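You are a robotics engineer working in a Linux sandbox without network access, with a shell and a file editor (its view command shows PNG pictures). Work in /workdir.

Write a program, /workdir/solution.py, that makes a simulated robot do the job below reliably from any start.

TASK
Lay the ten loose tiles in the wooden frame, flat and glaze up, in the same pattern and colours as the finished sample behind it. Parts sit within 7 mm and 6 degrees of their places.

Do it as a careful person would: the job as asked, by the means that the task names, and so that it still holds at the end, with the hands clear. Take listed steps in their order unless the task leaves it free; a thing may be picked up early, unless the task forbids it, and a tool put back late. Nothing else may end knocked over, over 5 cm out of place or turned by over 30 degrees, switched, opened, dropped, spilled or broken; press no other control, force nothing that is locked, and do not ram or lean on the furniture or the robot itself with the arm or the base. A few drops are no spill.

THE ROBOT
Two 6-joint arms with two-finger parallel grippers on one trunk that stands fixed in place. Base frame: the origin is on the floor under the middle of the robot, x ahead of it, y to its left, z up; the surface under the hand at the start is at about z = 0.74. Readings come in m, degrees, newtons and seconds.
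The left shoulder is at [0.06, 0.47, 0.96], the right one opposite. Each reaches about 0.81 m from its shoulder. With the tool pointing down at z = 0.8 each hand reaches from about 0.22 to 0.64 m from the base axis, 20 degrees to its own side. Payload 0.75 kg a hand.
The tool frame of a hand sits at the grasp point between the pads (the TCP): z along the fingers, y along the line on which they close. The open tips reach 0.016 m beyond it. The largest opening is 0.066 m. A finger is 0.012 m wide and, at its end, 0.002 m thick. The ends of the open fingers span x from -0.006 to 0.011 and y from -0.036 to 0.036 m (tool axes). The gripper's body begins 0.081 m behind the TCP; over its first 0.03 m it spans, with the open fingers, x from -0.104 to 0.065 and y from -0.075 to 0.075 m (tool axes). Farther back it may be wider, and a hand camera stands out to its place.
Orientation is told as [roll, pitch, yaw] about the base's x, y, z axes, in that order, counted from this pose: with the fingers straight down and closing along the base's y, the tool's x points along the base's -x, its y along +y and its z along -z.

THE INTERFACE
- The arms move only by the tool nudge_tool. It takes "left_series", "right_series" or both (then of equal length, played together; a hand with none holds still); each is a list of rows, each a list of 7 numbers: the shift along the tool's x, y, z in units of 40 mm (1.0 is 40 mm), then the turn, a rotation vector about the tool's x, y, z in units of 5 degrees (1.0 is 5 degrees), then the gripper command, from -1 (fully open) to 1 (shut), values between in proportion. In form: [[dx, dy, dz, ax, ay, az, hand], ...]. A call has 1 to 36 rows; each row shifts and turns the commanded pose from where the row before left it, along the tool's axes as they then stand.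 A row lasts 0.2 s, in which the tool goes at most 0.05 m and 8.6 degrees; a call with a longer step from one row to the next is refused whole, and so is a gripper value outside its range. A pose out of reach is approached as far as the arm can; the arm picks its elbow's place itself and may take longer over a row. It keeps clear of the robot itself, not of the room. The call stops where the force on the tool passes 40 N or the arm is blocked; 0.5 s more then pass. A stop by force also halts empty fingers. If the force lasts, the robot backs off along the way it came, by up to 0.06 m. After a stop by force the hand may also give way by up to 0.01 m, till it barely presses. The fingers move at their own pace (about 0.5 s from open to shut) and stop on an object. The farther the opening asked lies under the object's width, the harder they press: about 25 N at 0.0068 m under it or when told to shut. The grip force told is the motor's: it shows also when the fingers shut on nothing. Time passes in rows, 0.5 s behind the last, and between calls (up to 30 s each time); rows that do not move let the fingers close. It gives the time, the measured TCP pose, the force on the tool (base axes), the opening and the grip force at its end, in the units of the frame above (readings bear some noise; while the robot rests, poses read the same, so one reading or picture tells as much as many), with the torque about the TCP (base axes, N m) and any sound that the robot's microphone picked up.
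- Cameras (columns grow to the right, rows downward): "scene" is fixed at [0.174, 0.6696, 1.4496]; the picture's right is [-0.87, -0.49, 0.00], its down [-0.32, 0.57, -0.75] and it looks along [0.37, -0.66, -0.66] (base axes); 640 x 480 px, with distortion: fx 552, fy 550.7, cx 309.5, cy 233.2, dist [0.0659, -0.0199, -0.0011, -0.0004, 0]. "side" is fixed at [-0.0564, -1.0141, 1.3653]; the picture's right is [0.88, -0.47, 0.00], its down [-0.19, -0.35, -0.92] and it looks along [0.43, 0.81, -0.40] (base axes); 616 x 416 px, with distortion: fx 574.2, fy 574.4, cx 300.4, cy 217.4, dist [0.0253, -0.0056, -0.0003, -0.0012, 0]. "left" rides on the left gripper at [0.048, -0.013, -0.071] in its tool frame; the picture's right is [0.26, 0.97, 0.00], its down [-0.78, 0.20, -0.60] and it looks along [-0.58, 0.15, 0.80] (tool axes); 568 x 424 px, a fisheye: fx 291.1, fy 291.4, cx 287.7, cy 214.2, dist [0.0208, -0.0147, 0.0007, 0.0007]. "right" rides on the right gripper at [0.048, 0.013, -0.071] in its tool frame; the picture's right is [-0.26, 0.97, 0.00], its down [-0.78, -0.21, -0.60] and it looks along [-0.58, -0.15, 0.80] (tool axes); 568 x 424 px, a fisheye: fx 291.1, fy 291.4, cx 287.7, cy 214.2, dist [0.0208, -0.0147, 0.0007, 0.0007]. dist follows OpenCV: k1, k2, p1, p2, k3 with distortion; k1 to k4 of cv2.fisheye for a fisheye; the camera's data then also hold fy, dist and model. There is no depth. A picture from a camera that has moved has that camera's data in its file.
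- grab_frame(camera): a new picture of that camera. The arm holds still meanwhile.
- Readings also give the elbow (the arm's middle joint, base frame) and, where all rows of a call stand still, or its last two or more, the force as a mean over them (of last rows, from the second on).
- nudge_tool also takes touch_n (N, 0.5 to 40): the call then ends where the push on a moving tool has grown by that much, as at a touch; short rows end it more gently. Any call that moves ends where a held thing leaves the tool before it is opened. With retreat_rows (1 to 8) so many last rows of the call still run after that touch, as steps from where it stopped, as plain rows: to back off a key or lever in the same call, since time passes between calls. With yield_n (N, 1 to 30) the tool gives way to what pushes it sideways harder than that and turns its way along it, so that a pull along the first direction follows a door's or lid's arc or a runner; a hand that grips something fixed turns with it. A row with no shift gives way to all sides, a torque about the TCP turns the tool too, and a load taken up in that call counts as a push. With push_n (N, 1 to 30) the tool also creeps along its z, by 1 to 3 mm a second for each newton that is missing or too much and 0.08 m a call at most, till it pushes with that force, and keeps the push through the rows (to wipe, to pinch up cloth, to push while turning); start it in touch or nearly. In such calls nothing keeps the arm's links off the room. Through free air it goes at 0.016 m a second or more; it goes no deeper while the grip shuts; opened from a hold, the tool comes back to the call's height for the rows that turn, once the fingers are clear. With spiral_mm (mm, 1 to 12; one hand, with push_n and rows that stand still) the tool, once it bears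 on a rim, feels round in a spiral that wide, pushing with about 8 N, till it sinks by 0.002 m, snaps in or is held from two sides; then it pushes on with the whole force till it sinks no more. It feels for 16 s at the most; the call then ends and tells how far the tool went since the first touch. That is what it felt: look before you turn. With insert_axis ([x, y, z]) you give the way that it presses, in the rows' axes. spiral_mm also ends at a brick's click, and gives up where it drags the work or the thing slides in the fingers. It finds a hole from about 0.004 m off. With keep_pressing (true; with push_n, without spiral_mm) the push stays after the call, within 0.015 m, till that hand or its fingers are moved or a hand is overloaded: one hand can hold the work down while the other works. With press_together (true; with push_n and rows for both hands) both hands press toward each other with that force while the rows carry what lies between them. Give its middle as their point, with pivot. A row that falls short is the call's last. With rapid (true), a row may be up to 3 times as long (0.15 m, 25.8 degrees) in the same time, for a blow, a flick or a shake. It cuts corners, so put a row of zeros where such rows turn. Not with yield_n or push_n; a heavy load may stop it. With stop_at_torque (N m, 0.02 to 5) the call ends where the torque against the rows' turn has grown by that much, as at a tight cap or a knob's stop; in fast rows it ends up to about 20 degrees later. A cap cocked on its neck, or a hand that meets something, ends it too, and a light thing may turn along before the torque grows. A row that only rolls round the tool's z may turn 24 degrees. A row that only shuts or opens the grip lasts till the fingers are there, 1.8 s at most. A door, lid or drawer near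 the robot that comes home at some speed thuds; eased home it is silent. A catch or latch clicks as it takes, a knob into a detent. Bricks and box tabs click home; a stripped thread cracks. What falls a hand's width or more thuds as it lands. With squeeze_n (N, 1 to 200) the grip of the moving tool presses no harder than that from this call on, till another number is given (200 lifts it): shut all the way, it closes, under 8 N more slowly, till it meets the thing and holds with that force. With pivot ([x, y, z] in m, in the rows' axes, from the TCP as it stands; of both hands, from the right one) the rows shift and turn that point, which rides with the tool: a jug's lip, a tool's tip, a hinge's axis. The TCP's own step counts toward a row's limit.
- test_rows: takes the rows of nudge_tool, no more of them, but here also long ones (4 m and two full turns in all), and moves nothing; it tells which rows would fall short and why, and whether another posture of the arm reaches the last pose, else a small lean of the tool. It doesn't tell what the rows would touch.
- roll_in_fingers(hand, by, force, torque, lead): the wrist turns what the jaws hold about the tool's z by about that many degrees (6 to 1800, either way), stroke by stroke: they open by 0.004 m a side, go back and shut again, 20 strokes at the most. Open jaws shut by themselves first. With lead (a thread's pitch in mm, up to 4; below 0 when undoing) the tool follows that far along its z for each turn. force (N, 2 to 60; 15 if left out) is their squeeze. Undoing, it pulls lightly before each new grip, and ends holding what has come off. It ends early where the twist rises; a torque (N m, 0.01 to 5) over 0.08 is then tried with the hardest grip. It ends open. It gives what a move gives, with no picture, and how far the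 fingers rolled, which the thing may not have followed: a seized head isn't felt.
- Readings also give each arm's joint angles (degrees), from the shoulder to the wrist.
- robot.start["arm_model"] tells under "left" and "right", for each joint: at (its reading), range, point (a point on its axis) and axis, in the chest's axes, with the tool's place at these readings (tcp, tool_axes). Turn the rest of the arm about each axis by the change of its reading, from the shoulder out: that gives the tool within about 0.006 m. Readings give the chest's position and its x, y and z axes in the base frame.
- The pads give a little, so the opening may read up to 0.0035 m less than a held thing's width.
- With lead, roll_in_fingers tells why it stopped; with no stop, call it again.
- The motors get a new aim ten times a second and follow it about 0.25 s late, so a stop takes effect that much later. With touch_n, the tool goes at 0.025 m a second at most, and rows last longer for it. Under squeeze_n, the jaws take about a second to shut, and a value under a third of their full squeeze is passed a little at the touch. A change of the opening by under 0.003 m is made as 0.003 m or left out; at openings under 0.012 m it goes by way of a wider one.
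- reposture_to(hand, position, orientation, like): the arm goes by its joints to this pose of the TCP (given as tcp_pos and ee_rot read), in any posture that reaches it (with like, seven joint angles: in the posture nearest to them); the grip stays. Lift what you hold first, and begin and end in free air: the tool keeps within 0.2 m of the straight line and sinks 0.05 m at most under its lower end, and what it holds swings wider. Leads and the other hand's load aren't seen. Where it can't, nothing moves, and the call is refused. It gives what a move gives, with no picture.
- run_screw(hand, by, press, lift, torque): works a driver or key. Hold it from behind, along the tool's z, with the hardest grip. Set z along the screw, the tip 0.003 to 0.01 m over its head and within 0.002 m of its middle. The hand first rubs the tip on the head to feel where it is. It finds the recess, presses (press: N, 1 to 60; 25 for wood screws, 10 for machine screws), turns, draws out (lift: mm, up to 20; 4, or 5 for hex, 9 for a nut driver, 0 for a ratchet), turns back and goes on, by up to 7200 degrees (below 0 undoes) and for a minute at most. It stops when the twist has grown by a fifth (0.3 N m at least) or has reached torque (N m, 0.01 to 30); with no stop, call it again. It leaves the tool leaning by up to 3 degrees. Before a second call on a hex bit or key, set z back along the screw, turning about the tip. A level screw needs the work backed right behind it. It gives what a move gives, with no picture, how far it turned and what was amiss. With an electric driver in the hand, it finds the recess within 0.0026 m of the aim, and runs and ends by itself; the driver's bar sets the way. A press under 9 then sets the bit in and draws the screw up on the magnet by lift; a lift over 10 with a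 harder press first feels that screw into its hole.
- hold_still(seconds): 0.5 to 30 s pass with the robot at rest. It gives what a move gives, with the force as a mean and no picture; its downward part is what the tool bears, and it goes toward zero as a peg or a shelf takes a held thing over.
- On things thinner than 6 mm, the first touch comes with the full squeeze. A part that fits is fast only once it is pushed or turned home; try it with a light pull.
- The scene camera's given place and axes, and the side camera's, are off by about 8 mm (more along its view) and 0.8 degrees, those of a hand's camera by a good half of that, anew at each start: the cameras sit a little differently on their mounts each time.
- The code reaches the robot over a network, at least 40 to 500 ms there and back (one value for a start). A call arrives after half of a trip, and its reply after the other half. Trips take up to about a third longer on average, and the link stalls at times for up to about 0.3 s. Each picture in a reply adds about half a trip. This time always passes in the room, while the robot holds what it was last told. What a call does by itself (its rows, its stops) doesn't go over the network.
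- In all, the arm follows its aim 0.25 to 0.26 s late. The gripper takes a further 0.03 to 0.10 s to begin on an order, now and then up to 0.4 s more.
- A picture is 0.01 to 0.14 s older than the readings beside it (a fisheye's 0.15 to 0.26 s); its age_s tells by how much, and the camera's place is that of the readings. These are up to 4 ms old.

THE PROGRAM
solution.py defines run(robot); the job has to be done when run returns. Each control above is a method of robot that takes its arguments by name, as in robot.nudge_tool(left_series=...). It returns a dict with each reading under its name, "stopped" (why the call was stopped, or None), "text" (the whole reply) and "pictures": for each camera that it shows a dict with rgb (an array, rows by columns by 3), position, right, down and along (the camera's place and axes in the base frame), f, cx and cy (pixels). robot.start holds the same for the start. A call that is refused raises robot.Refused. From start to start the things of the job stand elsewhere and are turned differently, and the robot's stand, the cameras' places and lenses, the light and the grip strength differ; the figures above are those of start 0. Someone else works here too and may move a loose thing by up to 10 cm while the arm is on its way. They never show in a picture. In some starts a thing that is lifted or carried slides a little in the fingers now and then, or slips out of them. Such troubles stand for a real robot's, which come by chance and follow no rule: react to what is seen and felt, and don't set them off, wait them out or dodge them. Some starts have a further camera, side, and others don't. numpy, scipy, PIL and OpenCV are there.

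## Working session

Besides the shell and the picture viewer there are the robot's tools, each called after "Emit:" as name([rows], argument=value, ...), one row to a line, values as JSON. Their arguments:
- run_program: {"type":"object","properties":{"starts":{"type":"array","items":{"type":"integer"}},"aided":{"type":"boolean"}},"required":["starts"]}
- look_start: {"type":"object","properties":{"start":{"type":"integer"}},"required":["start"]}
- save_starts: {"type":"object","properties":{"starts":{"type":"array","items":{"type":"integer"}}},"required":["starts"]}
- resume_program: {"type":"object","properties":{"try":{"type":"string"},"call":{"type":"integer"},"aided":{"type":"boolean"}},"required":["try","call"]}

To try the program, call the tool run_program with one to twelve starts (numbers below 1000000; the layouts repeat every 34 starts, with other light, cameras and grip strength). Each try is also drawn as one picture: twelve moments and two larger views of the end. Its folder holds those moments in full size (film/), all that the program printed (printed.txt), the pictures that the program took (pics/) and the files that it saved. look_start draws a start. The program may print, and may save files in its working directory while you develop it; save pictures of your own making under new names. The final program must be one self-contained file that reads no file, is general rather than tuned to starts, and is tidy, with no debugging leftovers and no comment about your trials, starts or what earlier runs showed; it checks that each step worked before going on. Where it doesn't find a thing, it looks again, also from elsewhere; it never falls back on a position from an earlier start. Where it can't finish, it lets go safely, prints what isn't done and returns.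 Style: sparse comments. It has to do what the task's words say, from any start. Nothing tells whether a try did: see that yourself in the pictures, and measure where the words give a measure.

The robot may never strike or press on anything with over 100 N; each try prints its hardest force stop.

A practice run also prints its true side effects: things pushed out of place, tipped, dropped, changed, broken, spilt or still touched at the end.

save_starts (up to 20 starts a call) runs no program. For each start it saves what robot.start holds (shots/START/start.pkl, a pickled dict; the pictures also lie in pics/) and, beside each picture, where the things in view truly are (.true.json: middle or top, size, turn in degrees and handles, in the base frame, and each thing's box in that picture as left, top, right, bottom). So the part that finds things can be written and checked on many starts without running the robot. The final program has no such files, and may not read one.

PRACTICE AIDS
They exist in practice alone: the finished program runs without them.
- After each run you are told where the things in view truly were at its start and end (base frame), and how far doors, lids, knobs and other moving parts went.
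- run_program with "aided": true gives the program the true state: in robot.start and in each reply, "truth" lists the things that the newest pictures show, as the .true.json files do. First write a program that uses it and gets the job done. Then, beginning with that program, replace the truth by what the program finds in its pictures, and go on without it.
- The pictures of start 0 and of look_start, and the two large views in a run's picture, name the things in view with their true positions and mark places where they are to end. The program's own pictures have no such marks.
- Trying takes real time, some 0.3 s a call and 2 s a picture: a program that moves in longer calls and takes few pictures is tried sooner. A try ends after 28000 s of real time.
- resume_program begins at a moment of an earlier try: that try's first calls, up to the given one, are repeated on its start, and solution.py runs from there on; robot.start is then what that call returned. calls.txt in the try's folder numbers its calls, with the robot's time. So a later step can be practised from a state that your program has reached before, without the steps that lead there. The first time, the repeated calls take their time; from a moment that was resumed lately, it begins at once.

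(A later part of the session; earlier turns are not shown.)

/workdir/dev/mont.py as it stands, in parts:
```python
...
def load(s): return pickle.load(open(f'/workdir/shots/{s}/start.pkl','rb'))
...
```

```bash
cd /workdir; ls runs/004_start0 runs/004_start0/*/; head -c 7000 runs/004_start0/printed.txt; head -8 runs/004_start0/calls.txt | cut -c1-300
```

```text
runs/004_start0:
calls.txt
film
film.png
log.pkl
pics
printed.txt
solution.py

runs/004_start0/film/:
00_0s.png
01_5s.png
02_11s.png
03_16s.png
04_22s.png
05_27s.png
06_38s.png
07_47s.png
08_53s.png
09_61s.png
10_61s.png
11_62s.png

runs/004_start0/pics/:
000_left.json
000_left.png
000_right.json
000_right.png
000_scene.json
000_scene.png
000_side.json
000_side.png
003_right.json
003_right.png
006_right.json
006_right.png
008_right.json
008_right.png
010_right.json
010_right.png
055_right.json
055_right.png
058_right.json
058_right.png
060_right.json
060_right.png
063_right.json
063_right.png
065_right.json
065_right.png
068_right.json
068_right.png
069_scene.json
069_scene.png
070_side.json
070_side.png
/workdir/runs/004_start0 True ['Refused', 'start']
left cmd [0.3 0.3 1. ] err [ 1.2 -1.7 -1.3] [-0.1  0.6  0.2] F [4.4, -2.7, 1.3] t 2.2 None [] [35.2, -10.2, 0.0, 113.2, 0.5, 77.5, 35.2] real 1.12
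clock: 2.2
left_tcp_pos: [0.3012, 0.2983, 0.9987]
left_ee_rot: [-0.1, 0.6, 0.2]
left_ft_force: [4.4, -2.7, 1.3]
left_torque: [0.11, 0.12, 0.01]
left_finger_gap: 0.066
left_finger_force: 0.1
left_joint angles: [35.2, -10.2, 0.0, 113.2, 0.5, 77.5, 35.2]
left_elbow: [0.0641, 0.4671, 1.2659]
right_tcp_pos: [0.3237, -0.1384, 1.0516]
right_ee_rot: [-0.4, 0.7, 0.3]
right_ft_force: [-0.5, -0.4, -0.2]
right_torque: [0.02, -0.08, -0.03]
right_finger_gap: 0.066
right_finger_force: 0.1
right_joint angles: [51.3, 13.2, 0.0, 74.3, 0.3, 93.3, 51.0]
right_elbow: [0.1391, -0.3709, 1.2381]
left joints allow a turn about the tool's z of: [210.0, -140.0]
chest position: [0.0001, 0.0001, 0.9601]
chest axes: [[1.0, 0.0, 0.0], [0.0, 1.0, 0.0], [0.0, 0.0, 1.0]]
right cmd [ 0.4  -0.05  0.98] err [-1.3  0.4  2.9] [ 0.  -0.1  0.1] F [-7.4, -8.4, -3.1] t 4.0 None [] [51.2, 41.0, 0.0, 42.3, 0.0, 96.6, 51.0] real 0.93
  grab ['stopped', 'text', 'taken', 'truth', 'pictures'] real 0.92 None
right cmd [0.45 0.   0.92] err [-26.9 -25.7  29. ] [-0.3  0.2  0.1] F [-4.3, -4.9, -0.3] t 5.5 None [] [50.8, 58.3, 0.0, 15.8, 0.0, 106.3, 50.6] real 0.67
  grab ['stopped', 'text', 'taken', 'truth', 'pictures'] real 0.97 None
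right cmd [0.5  0.01 0.86] err [-71.5 -35.6  80.5] [-0.2  0.1  0. ] F [0.6, 0.4, -0.4] t 6.5 None [] [50.3, 61.2, 0.0, 11.9, 0.0, 107.3, 50.3] real 0.52
  grab ['stopped', 'text', 'taken', 'truth', 'pictures'] real 0.80 None
right cmd [0.545 0.01  0.82 ] err [-115.5  -35.7  119. ] [-0.2  0.1  0. ] F [-2.1, -0.9, 0.6] t 7.5 None [] [50.3, 60.5, 0.0, 13.4, 0.0, 106.4, 50.2] real 0.52
  grab ['stopped', 'text', 'taken', 'truth', 'pictures'] real 0.75 None
right cmd [0.545 0.01  0.82 ] err [-115.4  -35.7  119.1] [-0.2  0.1  0. ] F [-1.0, -1.5, 0.4] t 8.6 None [] [50.2, 60.6, 0.0, 13.3, 0.0, 106.4, 50.2] real 0.45
right cmd [0.545 0.01  0.82 ] err [-115.3  -35.6  119.2] [-0.2  0.1  0. ] F [-1.3, -1.9, 0.0] t 9.4 None [] [50.2, 60.6, 0.0, 13.3, 0.0, 106.4, 50.2] real 0.46
right cmd [0.545 0.01  0.82 ] err [-115.2  -35.6  119.2] [-0.2  0.1  0. ] F [-1.0, -1.4, 0.4] t 10.2 None [] [50.2, 60.6, 0.0, 13.3, 0.0, 106.4, 50.2] real 0.46
right cmd [0.546 0.01  0.82 ] err [-115.3  -35.9  120.2] [0.  0.  0.1] F [-2.3, -2.0, 0.8] t 11.1 None [] [50.2, 60.3, 0.0, 13.6, 0.0, 106.1, 50.0] real 0.46
right cmd [0.547 0.01  0.82 ] err [-115.7  -36.4  120.1] [0.  0.  0.1] F [-1.9, -1.0, 0.5] t 11.9 None [] [50.1, 60.5, 0.0, 13.3, 0.0, 106.3, 49.9] real 0.68
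right cmd [0.548 0.01  0.82 ] err [-116.5  -36.6  120.1] [ 0.  -0.1  0. ] F [-1.4, -0.8, 0.6] t 12.7 None [] [50.0, 60.5, 0.0, 13.2, 0.0, 106.3, 49.9] real 0.45
right cmd [0.549 0.01  0.82 ] err [-116.3  -37.2  120.1] [ 0.1 -0.1  0.1] F [-0.3, 0.1, 1.2] t 13.6 None [] [49.9, 61.0, 0.0, 12.2, 0.0, 106.7, 49.8] real 0.41
right cmd [0.55 0.01 0.82] err [-117.   -37.1  119.8] [ 0.1 -0.1  0.1] F [0.3, 0.9, 1.0] t 14.4 None [] [49.9, 61.0, 0.0, 12.3, 0.0, 106.6, 49.8] real 0.45
right cmd [0.551 0.01  0.82 ] err [-116.8  -37.4  116.4] [-0.1 -0.   0.1] F [-0.3, 0.5, 0.5] t 15.2 None [] [49.8, 61.6, 0.0, 11.8, 0.0, 106.7, 49.7] real 0.46
right cmd [0.552 0.01  0.82 ] err [-118.   -37.9  114.2] [-0.3  0.2  0. ] F [0.2, 0.1, 0.2] t 16.1 None [] [49.8, 61.9, 0.0, 11.7, 0.0, 106.8, 49.7] real 0.42
right cmd [0.553 0.01  0.82 ] err [-118.3  -38.3  111.5] [-0.5  0.3  0.1] F [0.1, 0.0, -1.0] t 16.9 None [] [49.7, 62.3, 0.0, 11.4, 0.0, 106.9, 49.6] real 0.64
right cmd [0.552 0.01  0.82 ] err [-117.1  -38.5  111.5] [-0.5  0.3  0. ] F [0.8, 1.1, -1.3] t 17.7 None [] [49.7, 62.2, 0.0, 11.5, 0.0, 106.9, 49.6] real 0.40
right cmd [0.551 0.01  0.82 ] err [-116.2  -38.6  111.6] [-0.5  0.3  0. ] F [-0.1, 0.3, -2.1] t 18.6 None [] [49.7, 61.9, 0.0, 12.1, 0.0, 106.6, 49.6] real 0.40
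right cmd [0.55 0.01 0.82] err [-115.2  -38.6  111.8] [-0.5  0.3  0. ] F [1.0, 0.2, -1.5] t 19.4 None [] [49.7, 61.9, 0.0, 12.1, 0.0, 106.6, 49.6] real 0.40
right cmd [0.549 0.01  0.82 ] err [-114.6  -39.3  111.5] [-0.5  0.3  0. ] F [3.9, 4.2, -1.6] t 20.2 None [] [49.7, 59.5, 0.0, 17.0, 0.0, 104.1, 49.6] real 0.41
right cmd [0.548 0.01  0.82 ] err [-115.3  -41.1  105.4] [-1.   0.8  0. ] F [8.2, 9.2, -0.1] t 21.1 None [] [49.7, 57.9, 0.0, 21.3, 0.0, 102.1, 49.6] real 0.42
right cmd [0.547 0.01  0.82 ] err [-115.1  -41.1  104.9] [-1.   0.8  0. ] F [9.0, 10.7, -0.2] t 21.9 None [] [49.7, 57.1, 0.0, 23.0, 0.0, 101.2, 49.7] real 0.42
right cmd [0.546 0.01  0.82 ] err [-115.1  -41.3  105.4] [-1.   0.8  0. ] F [9.5, 10.7, 1.4] t 22.7 None [] [49.8, 56.8, 0.0, 23.5, 0.0, 101.0, 49.7] real 0.64
right cmd [0.545 0.01  0.82 ] err [-115.2  -41.   105. ] [-1.1  0.8  0. ] F [10.6, 11.0, 1.1] t 23.6 None [] [49.9, 56.3, 0.0, 24.5, 0.0, 100.5, 49.8] real 0.42
right cmd [0.544 0.01  0.82 ] err [-115.2  -40.9  105.4] [-1.   0.8  0. ] F [10.3, 11.1, 0.6] t 24.5 None [] [50.0, 55.7, 0.0, 25.6, 0.0, 100.0, 49.9] real 0.46
right cmd [0.543 0.01  0.82 ] err [-115.1  -40.9  105.1] [-1.   0.8  0. ] F [9.6, 11.8, 1.0] t 25.3 None [] [50.1, 55.3, 0.0, 26.6, 0.0, 99.5, 50.0] real 0.41
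right cmd [0.542 0.01  0.82 ] err [-115.1  -40.9  105. ] [-1.   0.8  0. ] F [9.8, 12.2, 1.4] t 26.1 None [] [50.1, 54.8, 0.0, 27.5, 0.0, 99.1, 50.1] real 0.40
right cmd [0.542 0.011 0.82 ] err [-115.9  -41.8  105.8] [-1.   0.8  0. ] F [0.0, -1.8, -3.7] t 27.0 None [] [50.2, 54.6, 0.0, 27.7, 0.0, 99.0, 50.1] real 0.42
right cmd [0.542 0.012 0.82 ] err [-115.5  -40.7  117. ] [-0.1  0.   0. ] F [-5.3, -7.3, -2.9] t 27.8 None [] [50.3, 54.4, 0.0, 25.9, 0.0, 99.9, 50.2] real 0.69
right cmd [0.542 0.013 0.82 ] err [-115.3  -40.3  120.9] [ 0.1 -0.2  0. ] F [-8.0, -8.5, -2.3] t 28.7 None [] [50.4, 54.8, 0.0, 24.4, 0.0, 100.7, 50.3] real 0.43
right cmd [0.542 0.014 0.82 ] err [-115.   -39.8  121.1] [ 0.2 -0.2  0. ] F [-6.6, -9.1, -1.7] t 29.5 None [] [50.4, 55.7, 0.0, 22.5, 0.0, 101.5, 50.4] real 0.41
right cmd [0.542 0.015 0.82 ] err [-115.   -40.6  121.4] [ 0.2 -0.2  0. ] F [-7.0, -8.0, -2.3] t 30.3 None [] [50.4, 55.8, 0.0, 22.3, 0.0, 101.6, 50.4] real 0.42
right cmd [0.542 0.016 0.82 ] err [-114.5  -40.4  120.7] [ 0.2 -0.2  0. ] F [-6.5, -7.2, -1.0] t 31.2 None [] [50.5, 57.1, 0.0, 19.9, 0.0, 102.7, 50.4] real 0.42
right cmd [0.542 0.015 0.82 ] err [-115.6  -40.5  108.4] [-0.8  0.6  0. ] F [6.7, 8.3, 0.6] t 32.1 None [] [50.5, 57.5, 0.0, 21.5, 0.0, 102.0, 50.4] real 0.45
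right cmd [0.542 0.014 0.82 ] err [-116.4  -40.3  105.4] [-1.   0.8  0. ] F [9.2, 12.1, 1.3] t 32.9 None [] [50.5, 56.9, 0.0, 23.3, 0.0, 101.1, 50.4] real 0.69
right cmd [0.542 0.013 0.82 ] err [-116.5  -39.4  105.2] [-1.   0.8  0. ] F [9.8, 11.3, 1.4] t 33.8 None [] [50.5, 56.8, 0.0, 23.5, 0.0, 101.0, 50.4] real 0.41
right cmd [0.542 0.012 0.82 ] err [-116.9  -39.1  105. ] [-1.   0.8  0. ] F [10.1, 11.9, 1.2] t 34.6 None [] [50.5, 56.2, 0.0, 24.7, 0.0, 100.4, 50.4] real 0.43
right cmd [0.542 0.011 1 2.2 s nudge_tool
2 4.0 s nudge_tool
3 4.2 s grab_frame
4 5.5 s nudge_tool
5 5.6 s grab_frame
6 6.5 s nudge_tool
7 6.7 s grab_frame
8 7.5 s nudge_tool
```

```bash
cd /workdir; cat > dev/kin.py <<'EOF'
import numpy as np
from scipy.spatial.transform import Rotation as Rot
R0=np.diag([-1.,1,-1])
def rv2m(v): return Rot.from_rotvec(v).as_matrix()
def m2rv(M): return Rot.from_matrix(M).as_rotvec()
def pose(r,h):
    return np.array(r[h+'_tcp_pos']), Rot.from_euler('xyz',r[h+'_ee_rot'],degrees=True).as_matrix()@R0
def lean(az,tilt,spin=0):
    """tool leaning so that the fingers point toward azimuth az; closing line level if spin is 0"""
    return Rot.from_euler('ZY',[az,-tilt],degrees=True).as_matrix()@R0@rv2m([0,0,np.radians(spin)])
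class Chain:
    def __init__(s,start,h):
        m=start['arm_model'][h]; k=[i for i in range(7) if m['range'][i][1]>m['range'][i][0]]
        s.k=k
        C=np.array(start['chest axes']).T; c=np.array(start['chest position'])
        s.q0=np.radians(np.array(m['at'])[k]); s.lim=np.radians(np.array(m['range'])[k])
        s.pt=np.array(m['point'])[k]@C.T+c; s.ax=np.array(m['axis'])[k]@C.T
        s.ax/=np.linalg.norm(s.ax,axis=1)[:,None]
        s.p=C@np.array(m['tcp'])+c; s.R=Rot.from_matrix(C@np.array(m['tool_axes']).T).as_matrix()
    def fk(s,q,jac=False):
        R=np.eye(3);t=np.zeros(3);A=[];P=[]
        for a,p,d in zip(s.ax,s.pt,q-s.q0):
            A.append(R@a);P.append(R@p+t)
            Q=rv2m(a*d); t=t+R@(p-Q@p); R=R@Q
        p=R@s.p+t
        if not jac: return p,R@s.R
        A=np.array(A);P=np.array(P)
        return p,R@s.R,np.vstack([np.cross(A,p-P).T,A.T]),P
    def ik(s,p,R,q):
        q=np.array(q,float)
        for i in range(60):
            a,B,J,_=s.fk(q,True)
            e=np.r_[p-a,m2rv(R@B.T)]
            if np.abs(e).max()<1e-6: return q
            d=np.linalg.solve(J.T@J+1e-7*np.eye(6),J.T@e)
            q=q+d*min(1,0.3/np.abs(d).max())
            q[2]=max(q[2],0.03)
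        return None
    def read(s,r,h): return np.radians(np.array(r[h+'_joint angles'])[s.k])
def rows(p0,Ra,p1,Rb,g,step=0.03,ang=6,n=None):
    rv=m2rv(Ra.T@Rb)
    n=n or int(max(1,np.ceil(np.linalg.norm(p1-p0)/step),np.ceil(np.degrees(np.linalg.norm(rv))/ang)))
    out=[];R=Ra
    for i in range(n):
        out.append([*(R.T@(p1-p0)/n/0.04),*(np.degrees(rv)/n/5),g])
        R=R@rv2m(rv/n)
    return [[float(x) for x in r] for r in out]
EOF
python3 - <<'EOF'
import sys; sys.path.insert(0,'/workdir/dev')
from kin import *; from mont import *
st=load(0); ch=Chain(st,'right')
print(np.linalg.norm(np.diff(np.vstack([ch.pt,ch.p]),axis=0),axis=1))
log=pickle.load(open('/workdir/runs/004_start0/log.pkl','rb'))
for h,r,f in log:
    if h!='right': continue
    q=ch.read(r,h);p,R=ch.fk(q);a,B=pose(r,h)
    pic=f['pictures'][h]
    print(((p-a)*1e3).round(1),np.degrees(m2rv(R@B.T)).round(2),(B.T@(pic['position']-a)).round(4),(B.T@pic['along']).round(3),(B.T@pic['right']).round(3))
print(log[0][2]['text'],log[0][2]['taken'],log[0][2]['truth'][:1] if isinstance(log[0][2]['truth'],list) else log[0][2]['truth'].keys()); print(log[0][1].keys())
for s in range(5):
    st=load(s)
    for h in('left','right'):
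        a,B=pose(st,h);pic=st['pictures'][h]
        print(s,h,(B.T@(pic['position']-a)).round(4),(B.T@pic['along']).round(3),pic['f'],pic['cx'],pic['cy'],pic['dist'])
im=[cv2.imread(f'/workdir/runs/004_start0/pics/{n}.png') for n in('069_scene','070_side')]
im=[cv2.resize(i,(960,int(960*i.shape[0]/i.shape[1])),interpolation=cv2.INTER_CUBIC) for i in im]
im=[(255*(i[:640]/255.)**0.55).astype(np.uint8) for i in im]
cv2.imwrite('/workdir/view/a.png',np.hstack(im))
EOF
```

```text
[0.0481     0.30588346 0.19996682 0.09998125 0.10470922 0.09500895]
[-0.1  0.6 -0.2] [ 0.07 -0.    0.06] [ 0.0472  0.0139 -0.0711] [-0.577 -0.154  0.802] [-0.256  0.967  0.001]
[-0.4  0.4  0.5] [-0.02  0.01  0.06] [ 0.0475  0.0139 -0.0737] [-0.581 -0.15   0.8  ] [-0.257  0.966 -0.006]
[ 0.4 -0.2 -0.7] [-0.11  0.12 -0.04] [ 0.0475  0.0141 -0.0721] [-0.579 -0.152  0.801] [-0.256  0.967 -0.002]
[-0.4  0.2  0.4] [-0.04  0.05  0.06] [ 0.0477  0.014  -0.0716] [-0.577 -0.154  0.802] [-0.256  0.967  0.001]
[0.4 0.1 0.5] [ 0.13 -0.1  -0.06] [ 0.0472  0.0123 -0.0712] [-0.578 -0.151  0.802] [-0.253  0.968  0.001]
[ 0.3  0.1 -0.1] [-0.07 -0.01  0.04] [ 0.0475  0.0143 -0.0722] [-0.578 -0.153  0.802] [-0.257  0.967 -0.   ]
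[ 0.   0.3 -0.1] [-0.03  0.03  0.06] [ 0.0492  0.0132 -0.0715] [-0.578 -0.154  0.802] [-0.259  0.966 -0.001]
[-0.1  0.3  0.4] [0.03 0.   0.01] [ 0.0491  0.0122 -0.0714] [-0.577 -0.152  0.802] [-0.255  0.967  0.   ]
[0.2 0.2 0.1] [ 0.02 -0.03  0.11] [ 0.0475  0.0139 -0.0713] [-0.577 -0.153  0.802] [-0.255  0.967  0.   ]
[0.4 0.2 0.3] [ 0.01 -0.08  0.01] [ 0.0467  0.0124 -0.0715] [-0.577 -0.153  0.803] [-0.256  0.967  0.001]
taken  [{'name': 'oblong tile', 'centre': [0.465, 0.245, 0.757], 'size': [0.102, 0.05, 0.01], 'yaw': -87.0, 'tilt': 0, 'foot_top_z': [0.752, 0.762]}]
dict_keys(['stopped', 'text', 'clock', 'left_tcp_pos', 'left_ee_rot', 'left_ft_force', 'left_torque', 'left_finger_gap', 'left_finger_force', 'left_joint angles', 'left_elbow', 'right_tcp_pos', 'right_ee_rot', 'right_ft_force', 'right_torque', 'right_finger_gap', 'right_finger_force', 'right_joint angles', 'right_elbow', "right joints allow a turn about the tool's z of", 'chest position', 'chest axes', 'truth', 'pictures'])
0 left [ 0.0483 -0.0128 -0.0704] [-0.577  0.153  0.802] 291.1 287.7 214.2 [ 0.0208 -0.0147  0.0007  0.0007]
0 right [ 0.0475  0.0135 -0.0717] [-0.578 -0.153  0.802] 291.1 287.7 214.2 [ 0.0208 -0.0147  0.0007  0.0007]
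1 left [ 0.0482 -0.0126 -0.0707] [-0.577  0.153  0.802] 291.1 287.7 214.2 [ 0.0208 -0.0147  0.0007  0.0007]
1 right [ 0.0471  0.0133 -0.0713] [-0.577 -0.151  0.802] 291.1 287.7 214.2 [ 0.0208 -0.0147  0.0007  0.0007]
2 left [ 0.0478 -0.0126 -0.0706] [-0.578  0.152  0.802] 291.1 287.7 214.2 [ 0.0208 -0.0147  0.0007  0.0007]
2 right [ 0.0472  0.0124 -0.0716] [-0.578 -0.154  0.802] 291.1 287.7 214.2 [ 0.0208 -0.0147  0.0007  0.0007]
3 left [ 0.0476 -0.0126 -0.0704] [-0.577  0.152  0.803] 291.1 287.7 214.2 [ 0.0208 -0.0147  0.0007  0.0007]
3 right [ 0.0475  0.0112 -0.0714] [-0.577 -0.153  0.802] 291.1 287.7 214.2 [ 0.0208 -0.0147  0.0007  0.0007]
4 left [ 0.0481 -0.0129 -0.0706] [-0.577  0.152  0.802] 291.1 287.7 214.2 [ 0.0208 -0.0147  0.0007  0.0007]
4 right [ 0.0488  0.0139 -0.0716] [-0.577 -0.152  0.803] 291.1 287.7 214.2 [ 0.0208 -0.0147  0.0007  0.0007]
```

View /workdir/view/a.png

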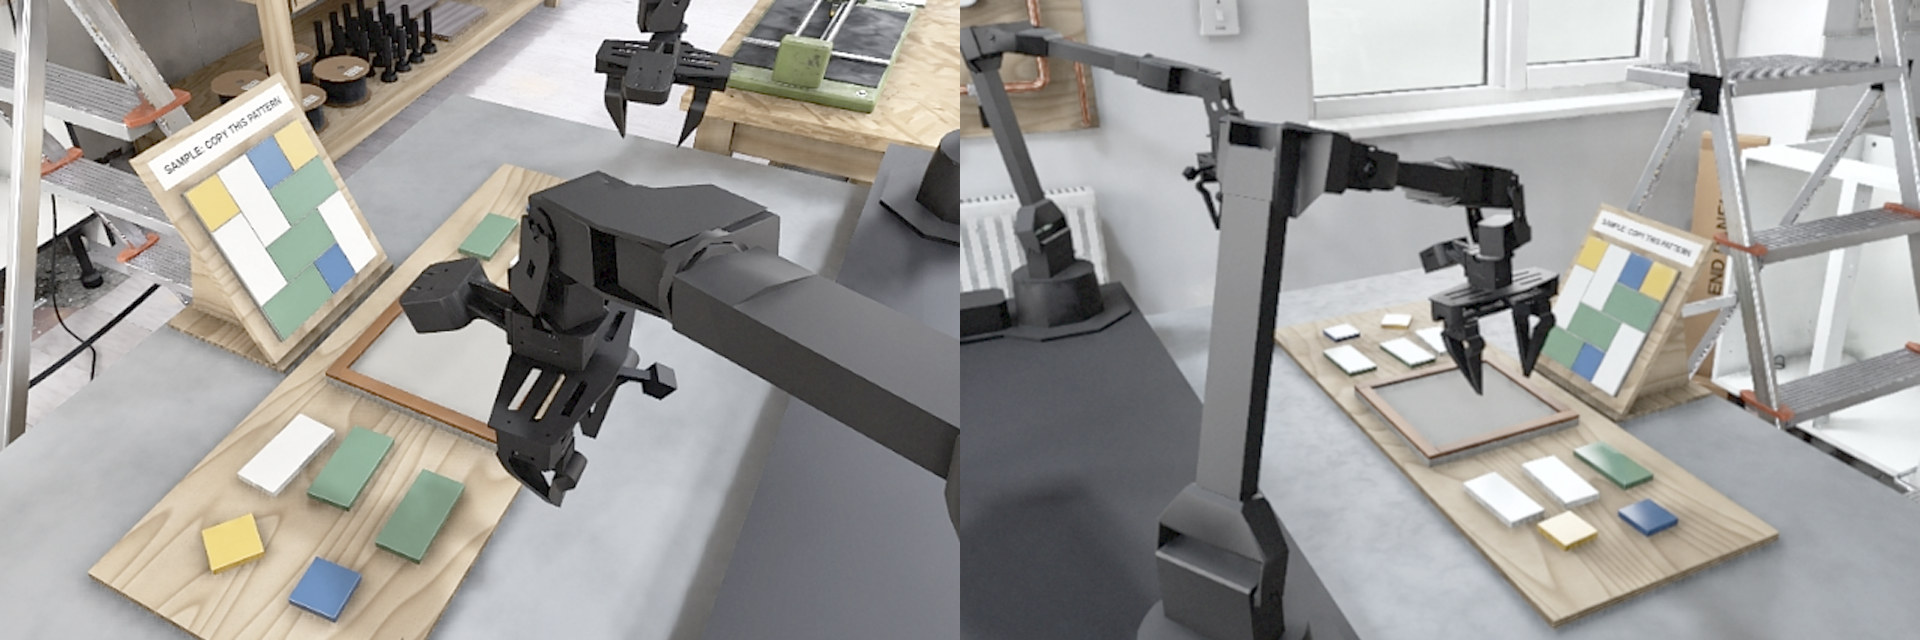

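```bash
cd /workdir; cat > solution.py <<'EOF'
import numpy as np, pickle, time, os, sys
sys.path.insert(0,'/workdir/dev')
from kin import *
def run(robot):
    log=[]; steps=[]
    st=robot.start
    cmd={h:pose(st,h) for h in('left','right')}
    ch={h:Chain(st,h) for h in cmd}
    last={'r':st}
    def go(h,p,R,g=-1,pic=False,hold=1,**k):
        p=np.array(p,float)
        rr=rows(*cmd[h],p,R,g)+[[0,0,0,0,0,0,g]]*hold
        while rr:
            r=robot.nudge_tool(**{h+'_series':rr[:36]},**k); rr=rr[36:]
        cmd[h]=(p,R); last['r']=r
        q,Q=pose(r,h)
        steps.append((h,p,R,{a:b for a,b in r.items() if a not in('truth','pictures','text')}))
        if pic:
            print(h,'cmd',p.round(3),'err',((q-p)*1000).round(1),np.degrees(m2rv(Q@R.T)).round(1),r['stopped'],r[h+'_joint angles'],r[h+'_finger_gap'])
            f=robot.grab_frame(camera=h)
            log.append((h,r,f))
        return r
    def ok(h,p,R):
        w=np.array(p)-0.1997*R[:,2]
        return np.linalg.norm(w-ch[h].pt[1])<0.596
    for h,s in(('right',-1),('left',1)):
        go(h,[0.25,0.40*s,0.98],lean(0,0))
    f=robot.grab_frame(camera='scene');log.append(('scene',last['r'],f))
    for h,s in(('right',-1),('left',1)):
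        P=[(0.50,0.27,0.90,0,15,-1),(0.55,0.24,0.84,0,25,-1),(0.60,0.34,0.81,0,30,-1),(0.50,0.34,0.80,0,10,-1),
           (0.50,0.26,0.83,-45,30,-1),(0.47,0.245,0.80,-90,30,-1),(0.55,0.245,0.80,-90,40,0.0),(0.55,0.20,0.86,-60,35,1),
           (0.48,0.08,0.90,-45,30,-1),(0.52,0.05,0.85,-45,40,1),(0.50,0.02,0.81,-45,35,-0.5),(0.54,0.06,0.80,0,40,-0.5),(0.47,0.0,0.82,0,35,-1),
           (0.50,0.04,0.80,-90,40,-1),(0.46,0.02,0.84,-90,30,1),(0.56,0.04,0.82,-40,48,1),(0.44,0.10,0.93,-20,25,1)]
        for x,y,z,az,t,g in P:
            p=np.array([x,y*s,z]);R=lean(az*s,t)
            if not ok(h,p,R): print('skip',p,az,t); continue
            go(h,p,R,g,pic=True)
        p=np.array([0.50,0.05*s,0.85]);R=lean(0,35)
        r=go(h,p,R)
        q=ch[h].ik(p,R,ch[h].read(r,h))
        if h=='right':
          for j in range(6):
            for d in (1.0,1.2,1.4,1.2,1.0,0.6,0.2,-0.2,-0.6,-1.0,0):
                qq=q.copy();qq[j]+=np.radians(d)
                go(h,*ch[h].fk(qq),hold=0)
        f=robot.grab_frame(camera='scene');log.append(('scene',last['r'],f))
        go(h,[0.25,0.40*s,0.98],lean(0,0))
    pickle.dump((st,log,steps),open('log.pkl','wb'))
EOF
```

```text
(no output)
```

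Emit:
run_program(starts=[0,1,8], aided=true)

```text
start 0: the program ran to its end; ended at 150 s after 143 calls; force stops 0; side effects: none; picture: runs/005_start0/film.png
truly, at the start (base frame, m): oblong tile middle [0.465, 0.245, 0.757], turned -87.0 degrees; square tile middle [0.5, 0.36, 0.757], turned -85.0 degrees; oblong tile middle [0.55, -0.225, 0.757], turned -92.0 degrees; oblong tile middle [0.635, 0.245, 0.757], turned -93.0 degrees; oblong tile middle [0.635, -0.225, 0.757], turned -88.0 degrees; oblong tile middle [0.465, -0.225, 0.757], turned -86.0 degrees; oblong tile middle [0.563, 0.227, 0.757], turned -85.0 degrees; square tile middle [0.61, 0.362, 0.757], turned 53.0 degrees; square tile middle [0.595, -0.34, 0.757], turned -87.0 degrees; square tile middle [0.495, -0.317, 0.757], turned 95.0 degrees; wooden frame middle [0.545, 0.01, 0.761], turned -90.0 degrees; tile kit board middle [0.555, 0.01, 0.746], turned -90.0 degrees
truly, at the end (base frame, m): oblong tile middle [0.465, 0.245, 0.757], turned -87.0 degrees; square tile middle [0.5, 0.36, 0.757], turned -85.0 degrees; oblong tile middle [0.55, -0.225, 0.757], turned -92.0 degrees; oblong tile middle [0.635, 0.245, 0.757], turned -93.0 degrees; oblong tile middle [0.635, -0.225, 0.757], turned -88.0 degrees; oblong tile middle [0.465, -0.225, 0.757], turned -86.0 degrees; oblong tile middle [0.563, 0.227, 0.757], turned -85.0 degrees; square tile middle [0.61, 0.362, 0.757], turned 53.0 degrees; square tile middle [0.595, -0.34, 0.757], turned -87.0 degrees; square tile middle [0.495, -0.317, 0.757], turned 95.0 degrees
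.6, 75.6] 0.066
right cmd [ 0.5  -0.04  0.8 ] err [-0.3  1.3  2.4] [ 0.1  0.2 -0.3] None [34.6, 51.3, 0.0, 67.7, 47.2, 46.3, -84.3] 0.066
right cmd [ 0.46 -0.02  0.84] err [ -4.1  -0.7 -14.6] [-0.7  0.9  0.3] None [41.4, 46.5, 0.0, 67.8, 29.5, 50.0, -64.9] 0.0
right cmd [ 0.56 -0.04  0.82] err [ 0.1 -2.4  1.2] [-0.3  0.4 -0.1] None [40.7, 47.0, 0.0, 76.3, -3.3, 9.3, 3.8] 0.0
right cmd [ 0.44 -0.1   0.93] err [ 2.4  0.2 -8.6] [-0.4  0.2  0.1] None [48.4, 24.2, 0.0, 86.5, -15.7, 48.5, 36.4] 0.0
left cmd [0.5  0.27 0.9 ] err [-3.4  1.1 -1.1] [-0.5  0.8  0.2] None [27.0, 21.0, 0.0, 93.8, -7.5, 52.5, 31.1] 0.066
left cmd [0.55 0.24 0.84] err [-3.3  0.1 -1.2] [-0.2  0.8  0.3] None [29.6, 32.6, 0.0, 89.6, -19.0, 38.1, 42.8] 0.066
left cmd [0.6  0.34 0.81] err [ 0.  -4.2  2.1] [-0.9  0.1  0.5] None [16.7, 35.6, 0.0, 92.3, -19.1, 24.3, 32.9] 0.066
left cmd [0.5  0.34 0.8 ] err [-0.2 -1.8 -8.7] [-0.4  0.9  0.2] None [17.7, 30.7, 0.0, 100.9, -3.7, 39.8, 20.6] 0.066
left cmd [0.5  0.26 0.83] err [-1.8 -1.5 -8.2] [-0.2  1.2 -0.2] None [20.6, 25.4, 0.0, 109.0, 34.4, 22.6, -53.6] 0.066
left cmd [0.47  0.245 0.8  ] err [-1.9 -3.4  1. ] [-0.7  0.3  0. ] None [17.2, 32.5, 0.0, 101.4, 43.3, 45.3, -103.7] 0.066
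left cmd [0.55  0.245 0.8  ] err [-3.1 -2.4 -0.8] [-0.2  0.3 -0.3] None [11.4, 45.4, 0.0, 80.6, 49.2, 56.8, -107.9] 0.033
left cmd [0.55 0.2  0.86] err [ -2.7  -1.6 -11.7] [-0.2  1.6 -0.2] None [21.5, 33.7, 0.0, 89.3, 38.9, 36.1, -66.0] 0.0
left cmd [0.48 0.08 0.9 ] err [ -3.6   0.4 -11.8] [ 0.4  1.1 -0.2] None [42.4, 30.1, 0.0, 84.9, 3.0, 36.3, -4.6] 0.066
left cmd [0.52 0.05 0.85] err [-2.5  0.1  0.2] [ 0.1  0.6 -0. ] None [41.8, 39.1, 0.0, 81.2, 6.7, 20.5, -8.5] 0.0
left cmd [0.5  0.02 0.81] err [-1.8 -0.5  1.5] [ 0.   0.3 -0.1] None [45.9, 45.6, 0.0, 74.9, -0.6, 24.8, 1.2] 0.049
left cmd [0.54 0.06 0.8 ] err [0.6 1.  0.6] [-0.1  0.5  0. ] None [49.2, 52.7, 0.0, 65.0, -44.5, 43.3, 77.3] 0.049
left cmd [0.47 0.   0.82] err [-0.8 -0.7  0.7] [-0.1  0.  -0.4] None [57.9, 52.9, 0.0, 58.5, -36.6, 54.2, 75.7] 0.066
left cmd [0.5  0.04 0.8 ] err [-0.8 -0.6  1.3] [-0.1  0.3  0.1] None [34.5, 51.4, 0.0, 67.9, 47.4, 46.3, -84.8] 0.066
left cmd [0.46 0.02 0.84] err [ -4.5   0.5 -16.7] [ 0.7  1.6 -0.2] None [41.3, 46.9, 0.0, 67.4, 29.8, 50.5, -64.7] 0.0
left cmd [0.56 0.04 0.82] err [-1.3  1.3  0. ] [-0.3  0.9  0.2] None [40.7, 47.1, 0.0, 76.5, -0.9, 8.9, 2.0] 0.0
left cmd [0.44 0.1  0.93] err [ 1.6 -0.7 -7.2] [ 0.2  0.6 -0.3] None [48.4, 24.1, 0.0, 86.4, -15.0, 48.7, 35.9] 0.0

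start 1: the program ran to its end; ended at 158 s after 143 calls; force stops 0; side effects: none; picture: runs/005_start1/film.png
truly, at the start (base frame, m): oblong tile middle [0.465, 0.245, 0.757], turned -87.0 degrees; square tile middle [0.5, 0.36, 0.757], turned -85.0 degrees; oblong tile middle [0.55, -0.225, 0.757], turned -92.0 degrees; oblong tile middle [0.635, 0.245, 0.757], turned -93.0 degrees; oblong tile middle [0.635, -0.225, 0.757], turned -88.0 degrees; oblong tile middle [0.457, -0.209, 0.757], turned -91.0 degrees; oblong tile middle [0.55, 0.245, 0.757], turned -91.0 degrees; square tile middle [0.595, 0.36, 0.757], turned -94.0 degrees; square tile middle [0.595, -0.34, 0.757], turned -87.0 degrees; square tile middle [0.5, -0.34, 0.757], turned -96.0 degrees; wooden frame middle [0.545, 0.01, 0.761], turned -90.0 degrees; tile kit board middle [0.555, 0.01, 0.746], turned -90.0 degrees
truly, at the end (base frame, m): oblong tile middle [0.465, 0.245, 0.757], turned -87.0 degrees; square tile middle [0.5, 0.36, 0.757], turned -85.0 degrees; oblong tile middle [0.55, -0.225, 0.757], turned -92.0 degrees; oblong tile middle [0.635, 0.245, 0.757], turned -93.0 degrees; oblong tile middle [0.635, -0.225, 0.757], turned -88.0 degrees; oblong tile middle [0.457, -0.209, 0.757], turned -91.0 degrees; oblong tile middle [0.55, 0.245, 0.757], turned -91.0 degrees; square tile middle [0.595, 0.36, 0.757], turned -94.0 degrees; square tile middle [0.595, -0.34, 0.757], turned -87.0 degrees; square tile middle [0.5, -0.34, 0.757], turned -96.0 degrees
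8] 0.0658
right cmd [ 0.5  -0.04  0.8 ] err [-0.4  0.2  1.9] [-0.1  0.  -0.2] None [34.5, 51.2, 0.0, 68.0, 46.9, 46.1, -84.5] 0.0658
right cmd [ 0.46 -0.02  0.84] err [ -3.   -1.4 -16.4] [-1.1  0.9  0.1] None [41.4, 46.8, 0.0, 67.5, 29.0, 50.1, -64.3] 0.0
right cmd [ 0.56 -0.04  0.82] err [ 2.2 -2.1  3. ] [-0.1 -0.1 -0.3] None [40.7, 47.1, 0.0, 76.0, -5.4, 8.9, 5.8] 0.0
right cmd [ 0.44 -0.1   0.93] err [ 1.7 -0.8 -9.9] [-0.9  0.4  0.3] None [48.5, 24.3, 0.0, 86.6, -15.8, 48.8, 36.3] 0.0
left cmd [0.5  0.27 0.9 ] err [-3.7  1.   1.1] [-0.4  0.4  0.3] None [27.2, 20.6, 0.0, 94.1, -7.9, 52.4, 31.6] 0.0659
left cmd [0.55 0.24 0.84] err [-2.9 -0.2  2.2] [-0.4  0.6  0.2] None [29.5, 32.2, 0.0, 89.7, -18.9, 38.1, 42.7] 0.0659
left cmd [0.6  0.34 0.81] err [ 2.6 -2.4  4.2] [-0.7 -0.3  0.1] None [16.5, 35.5, 0.0, 92.1, -19.0, 24.2, 32.1] 0.0659
left cmd [0.5  0.34 0.8 ] err [ 0.  -1.7 -7.3] [-0.5  0.8  0.1] None [17.7, 30.5, 0.0, 101.0, -3.7, 39.8, 20.5] 0.0659
left cmd [0.5  0.26 0.83] err [-1.6 -1.7 -7.5] [-0.3  0.8 -0. ] None [20.7, 25.2, 0.0, 109.1, 34.6, 22.2, -53.7] 0.0659
left cmd [0.47  0.245 0.8  ] err [-1.6 -3.   1.3] [-0.5  0.  -0.1] None [17.2, 32.5, 0.0, 101.3, 43.0, 45.3, -103.7] 0.0659
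left cmd [0.55  0.245 0.8  ] err [-2.5 -2.7  1.4] [-0.2  0.2 -0.2] None [11.4, 45.2, 0.0, 80.5, 49.1, 56.9, -107.6] 0.033
left cmd [0.55 0.2  0.86] err [ -1.5  -2.7 -10.9] [-0.3  1.3 -0.1] None [21.7, 33.7, 0.0, 89.2, 38.7, 35.8, -65.7] 0.0
left cmd [0.48 0.08 0.9 ] err [-2.9  0.2 -9.1] [ 0.5  1.  -0.2] None [42.5, 30.0, 0.0, 84.6, 2.7, 36.7, -4.4] 0.0659
left cmd [0.52 0.05 0.85] err [-2.4  0.7  1.4] [ 0.1  0.5 -0.3] None [41.7, 38.8, 0.0, 81.4, 7.4, 20.5, -9.5] 0.0
left cmd [0.5  0.02 0.81] err [-1.4 -1.3  3. ] [-0.3  0.   0. ] None [45.9, 45.4, 0.0, 75.0, -0.7, 24.3, 1.4] 0.0498
left cmd [0.54 0.06 0.8 ] err [0.3 0.4 2.3] [-0.3  0.3  0. ] None [49.2, 52.5, 0.0, 65.1, -44.5, 43.2, 77.5] 0.0498
left cmd [0.47 0.   0.82] err [-0.5 -1.2  2.4] [-0.1 -0.2 -0.2] None [58.0, 52.8, 0.0, 58.3, -36.7, 54.4, 75.8] 0.0658
left cmd [0.5  0.04 0.8 ] err [-0.3 -1.5  2.3] [-0.2 -0.1  0.4] None [34.6, 51.3, 0.0, 67.9, 47.3, 46.0, -84.6] 0.0658
left cmd [0.46 0.02 0.84] err [ -3.7   1.6 -15.6] [ 0.8  1.4 -0.1] None [41.2, 46.7, 0.0, 67.6, 29.7, 50.4, -64.7] 0.0
left cmd [0.56 0.04 0.82] err [0.  1.4 1.4] [-0.2  0.5  0.2] None [40.7, 47.1, 0.0, 76.2, -2.5, 9.1, 3.3] 0.0
left cmd [0.44 0.1  0.93] err [ 0.4 -1.4 -7.9] [ 0.4  0.6 -0.1] None [48.6, 24.2, 0.0, 86.4, -15.3, 49.0, 36.4] 0.0

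start 8: the program ran to its end; ended at 152 s after 143 calls; force stops 0; side effects: none; picture: runs/005_start8/film.png
truly, at the start (base frame, m): oblong tile middle [0.515, 0.245, 0.757], turned -87.0 degrees; square tile middle [0.55, 0.36, 0.757], turned -85.0 degrees; oblong tile middle [0.6, -0.225, 0.757], turned -92.0 degrees; oblong tile middle [0.685, 0.245, 0.757], turned -93.0 degrees; oblong tile middle [0.685, -0.225, 0.757], turned -88.0 degrees; oblong tile middle [0.497, -0.225, 0.757], turned -175.0 degrees; oblong tile middle [0.6, 0.245, 0.757], turned -91.0 degrees; square tile middle [0.639, 0.346, 0.757], turned -100.0 degrees; square tile middle [0.626, -0.348, 0.757], turned 74.0 degrees; square tile middle [0.55, -0.34, 0.757], turned -96.0 degrees; tile backer board middle [0.0, -0.95, 0.83], turned 90.0 degrees
truly, at the end (base frame, m): oblong tile middle [0.515, 0.245, 0.757], turned -87.0 degrees; square tile middle [0.55, 0.36, 0.757], turned -85.0 degrees; oblong tile middle [0.6, -0.225, 0.757], turned -92.0 degrees; oblong tile middle [0.685, 0.245, 0.757], turned -93.0 degrees; oblong tile middle [0.685, -0.225, 0.757], turned -88.0 degrees; oblong tile middle [0.497, -0.225, 0.757], turned -175.0 degrees; oblong tile middle [0.6, 0.245, 0.757], turned -91.0 degrees; square tile middle [0.639, 0.346, 0.757], turned -100.0 degrees; square tile middle [0.626, -0.348, 0.757], turned 74.0 degrees; square tile middle [0.55, -0.34, 0.757], turned -96.0 degrees
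0.0658
right cmd [ 0.5  -0.04  0.8 ] err [-0.6 -7.1 -9.3] [-1.3  0.6 -0.4] None [34.1, 51.9, 0.0, 68.6, 46.3, 45.9, -84.5] 0.0658
right cmd [ 0.46 -0.02  0.84] err [ -4.5  -8.6 -29.9] [-2.4  1.5  0. ] None [41.1, 47.5, 0.0, 68.6, 28.6, 49.7, -64.6] 0.0
right cmd [ 0.56 -0.04  0.82] err [ -0.5  -7.7 -10.3] [-1.5  0.5 -0.2] None [40.5, 47.8, 0.0, 76.9, -6.6, 8.8, 6.3] 0.0
right cmd [ 0.44 -0.1   0.93] err [  2.3  -3.1 -18.5] [-2.   0.3  0.3] None [48.5, 25.1, 0.0, 86.9, -16.8, 48.5, 36.8] 0.0
left cmd [0.5  0.27 0.9 ] err [-3.5  1.  -0.9] [-0.2  0.9  0.2] None [27.1, 21.0, 0.0, 93.8, -7.8, 52.8, 31.4] 0.0661
left cmd [0.55 0.24 0.84] err [-4.4  1.1 -1.2] [-0.3  0.7  0.5] None [29.5, 32.3, 0.0, 90.1, -19.3, 37.8, 43.3] 0.0661
left cmd [0.6  0.34 0.81] err [ 0.8 -1.   2.3] [-0.7  0.1  0.2] None [16.3, 35.5, 0.0, 92.4, -18.6, 24.2, 31.8] 0.0661
left cmd [0.5  0.34 0.8 ] err [-0.1 -0.7 -8.4] [-0.3  0.7  0.1] None [17.6, 30.5, 0.0, 101.1, -3.9, 39.5, 20.6] 0.0661
left cmd [0.5  0.26 0.83] err [-1.7 -1.5 -8.2] [-0.5  1.   0. ] None [20.6, 25.3, 0.0, 109.1, 34.9, 22.3, -53.9] 0.0661
left cmd [0.47  0.245 0.8  ] err [-2.4 -3.2  1.4] [-0.5  0.4  0.1] None [17.3, 32.4, 0.0, 101.4, 43.0, 45.4, -103.2] 0.0661
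left cmd [0.55  0.245 0.8  ] err [-2.2 -2.3 -0.5] [-0.4  0.3 -0.1] None [11.3, 45.4, 0.0, 80.5, 49.4, 56.8, -107.9] 0.033
left cmd [0.55 0.2  0.86] err [ -1.5  -2.  -10.9] [-0.2  1.3 -0.3] None [21.6, 33.7, 0.0, 89.1, 38.7, 36.0, -65.9] 0.0
left cmd [0.48 0.08 0.9 ] err [ -2.9   1.3 -12.7] [0.6 1.2 0.2] None [42.5, 30.2, 0.0, 84.8, 2.5, 36.4, -4.0] 0.0661
left cmd [0.52 0.05 0.85] err [-3.5  0.7 -0.5] [ 0.3  0.6 -0.1] None [41.8, 38.9, 0.0, 81.6, 6.4, 20.3, -8.4] 0.0
left cmd [0.5  0.02 0.81] err [-1.  -0.1  1.2] [-0.3 -0.  -0.2] None [45.8, 45.6, 0.0, 75.1, -0.4, 24.2, 0.9] 0.0498
left cmd [0.54 0.06 0.8 ] err [0.8 1.4 1.3] [-0.2  0.3  0.3] None [49.1, 52.6, 0.0, 65.2, -44.8, 43.3, 77.8] 0.0498
left cmd [0.47 0.   0.82] err [-0.3 -0.6  1.4] [-0.1  0.1 -0.3] None [57.8, 52.9, 0.0, 58.2, -36.4, 54.5, 75.5] 0.0658
left cmd [0.5  0.04 0.8 ] err [-1.7 -0.8  1.7] [-0.   0.2  0.3] None [34.6, 51.2, 0.0, 68.1, 47.2, 46.1, -84.6] 0.0658
left cmd [0.46 0.02 0.84] err [ -4.9   0.8 -17.5] [0.9 1.5 0.1] None [41.4, 46.9, 0.0, 67.6, 29.5, 50.2, -64.3] 0.0
left cmd [0.56 0.04 0.82] err [0.4 0.9 2.3] [-0.2  0.3  0. ] None [40.7, 47.0, 0.0, 76.2, -2.1, 8.8, 2.8] 0.0
left cmd [0.44 0.1  0.93] err [ 1.8 -2.3 -8.1] [ 0.5  0.5 -0.2] None [48.6, 24.4, 0.0, 86.0, -15.3, 49.0, 36.3] 0.0
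```

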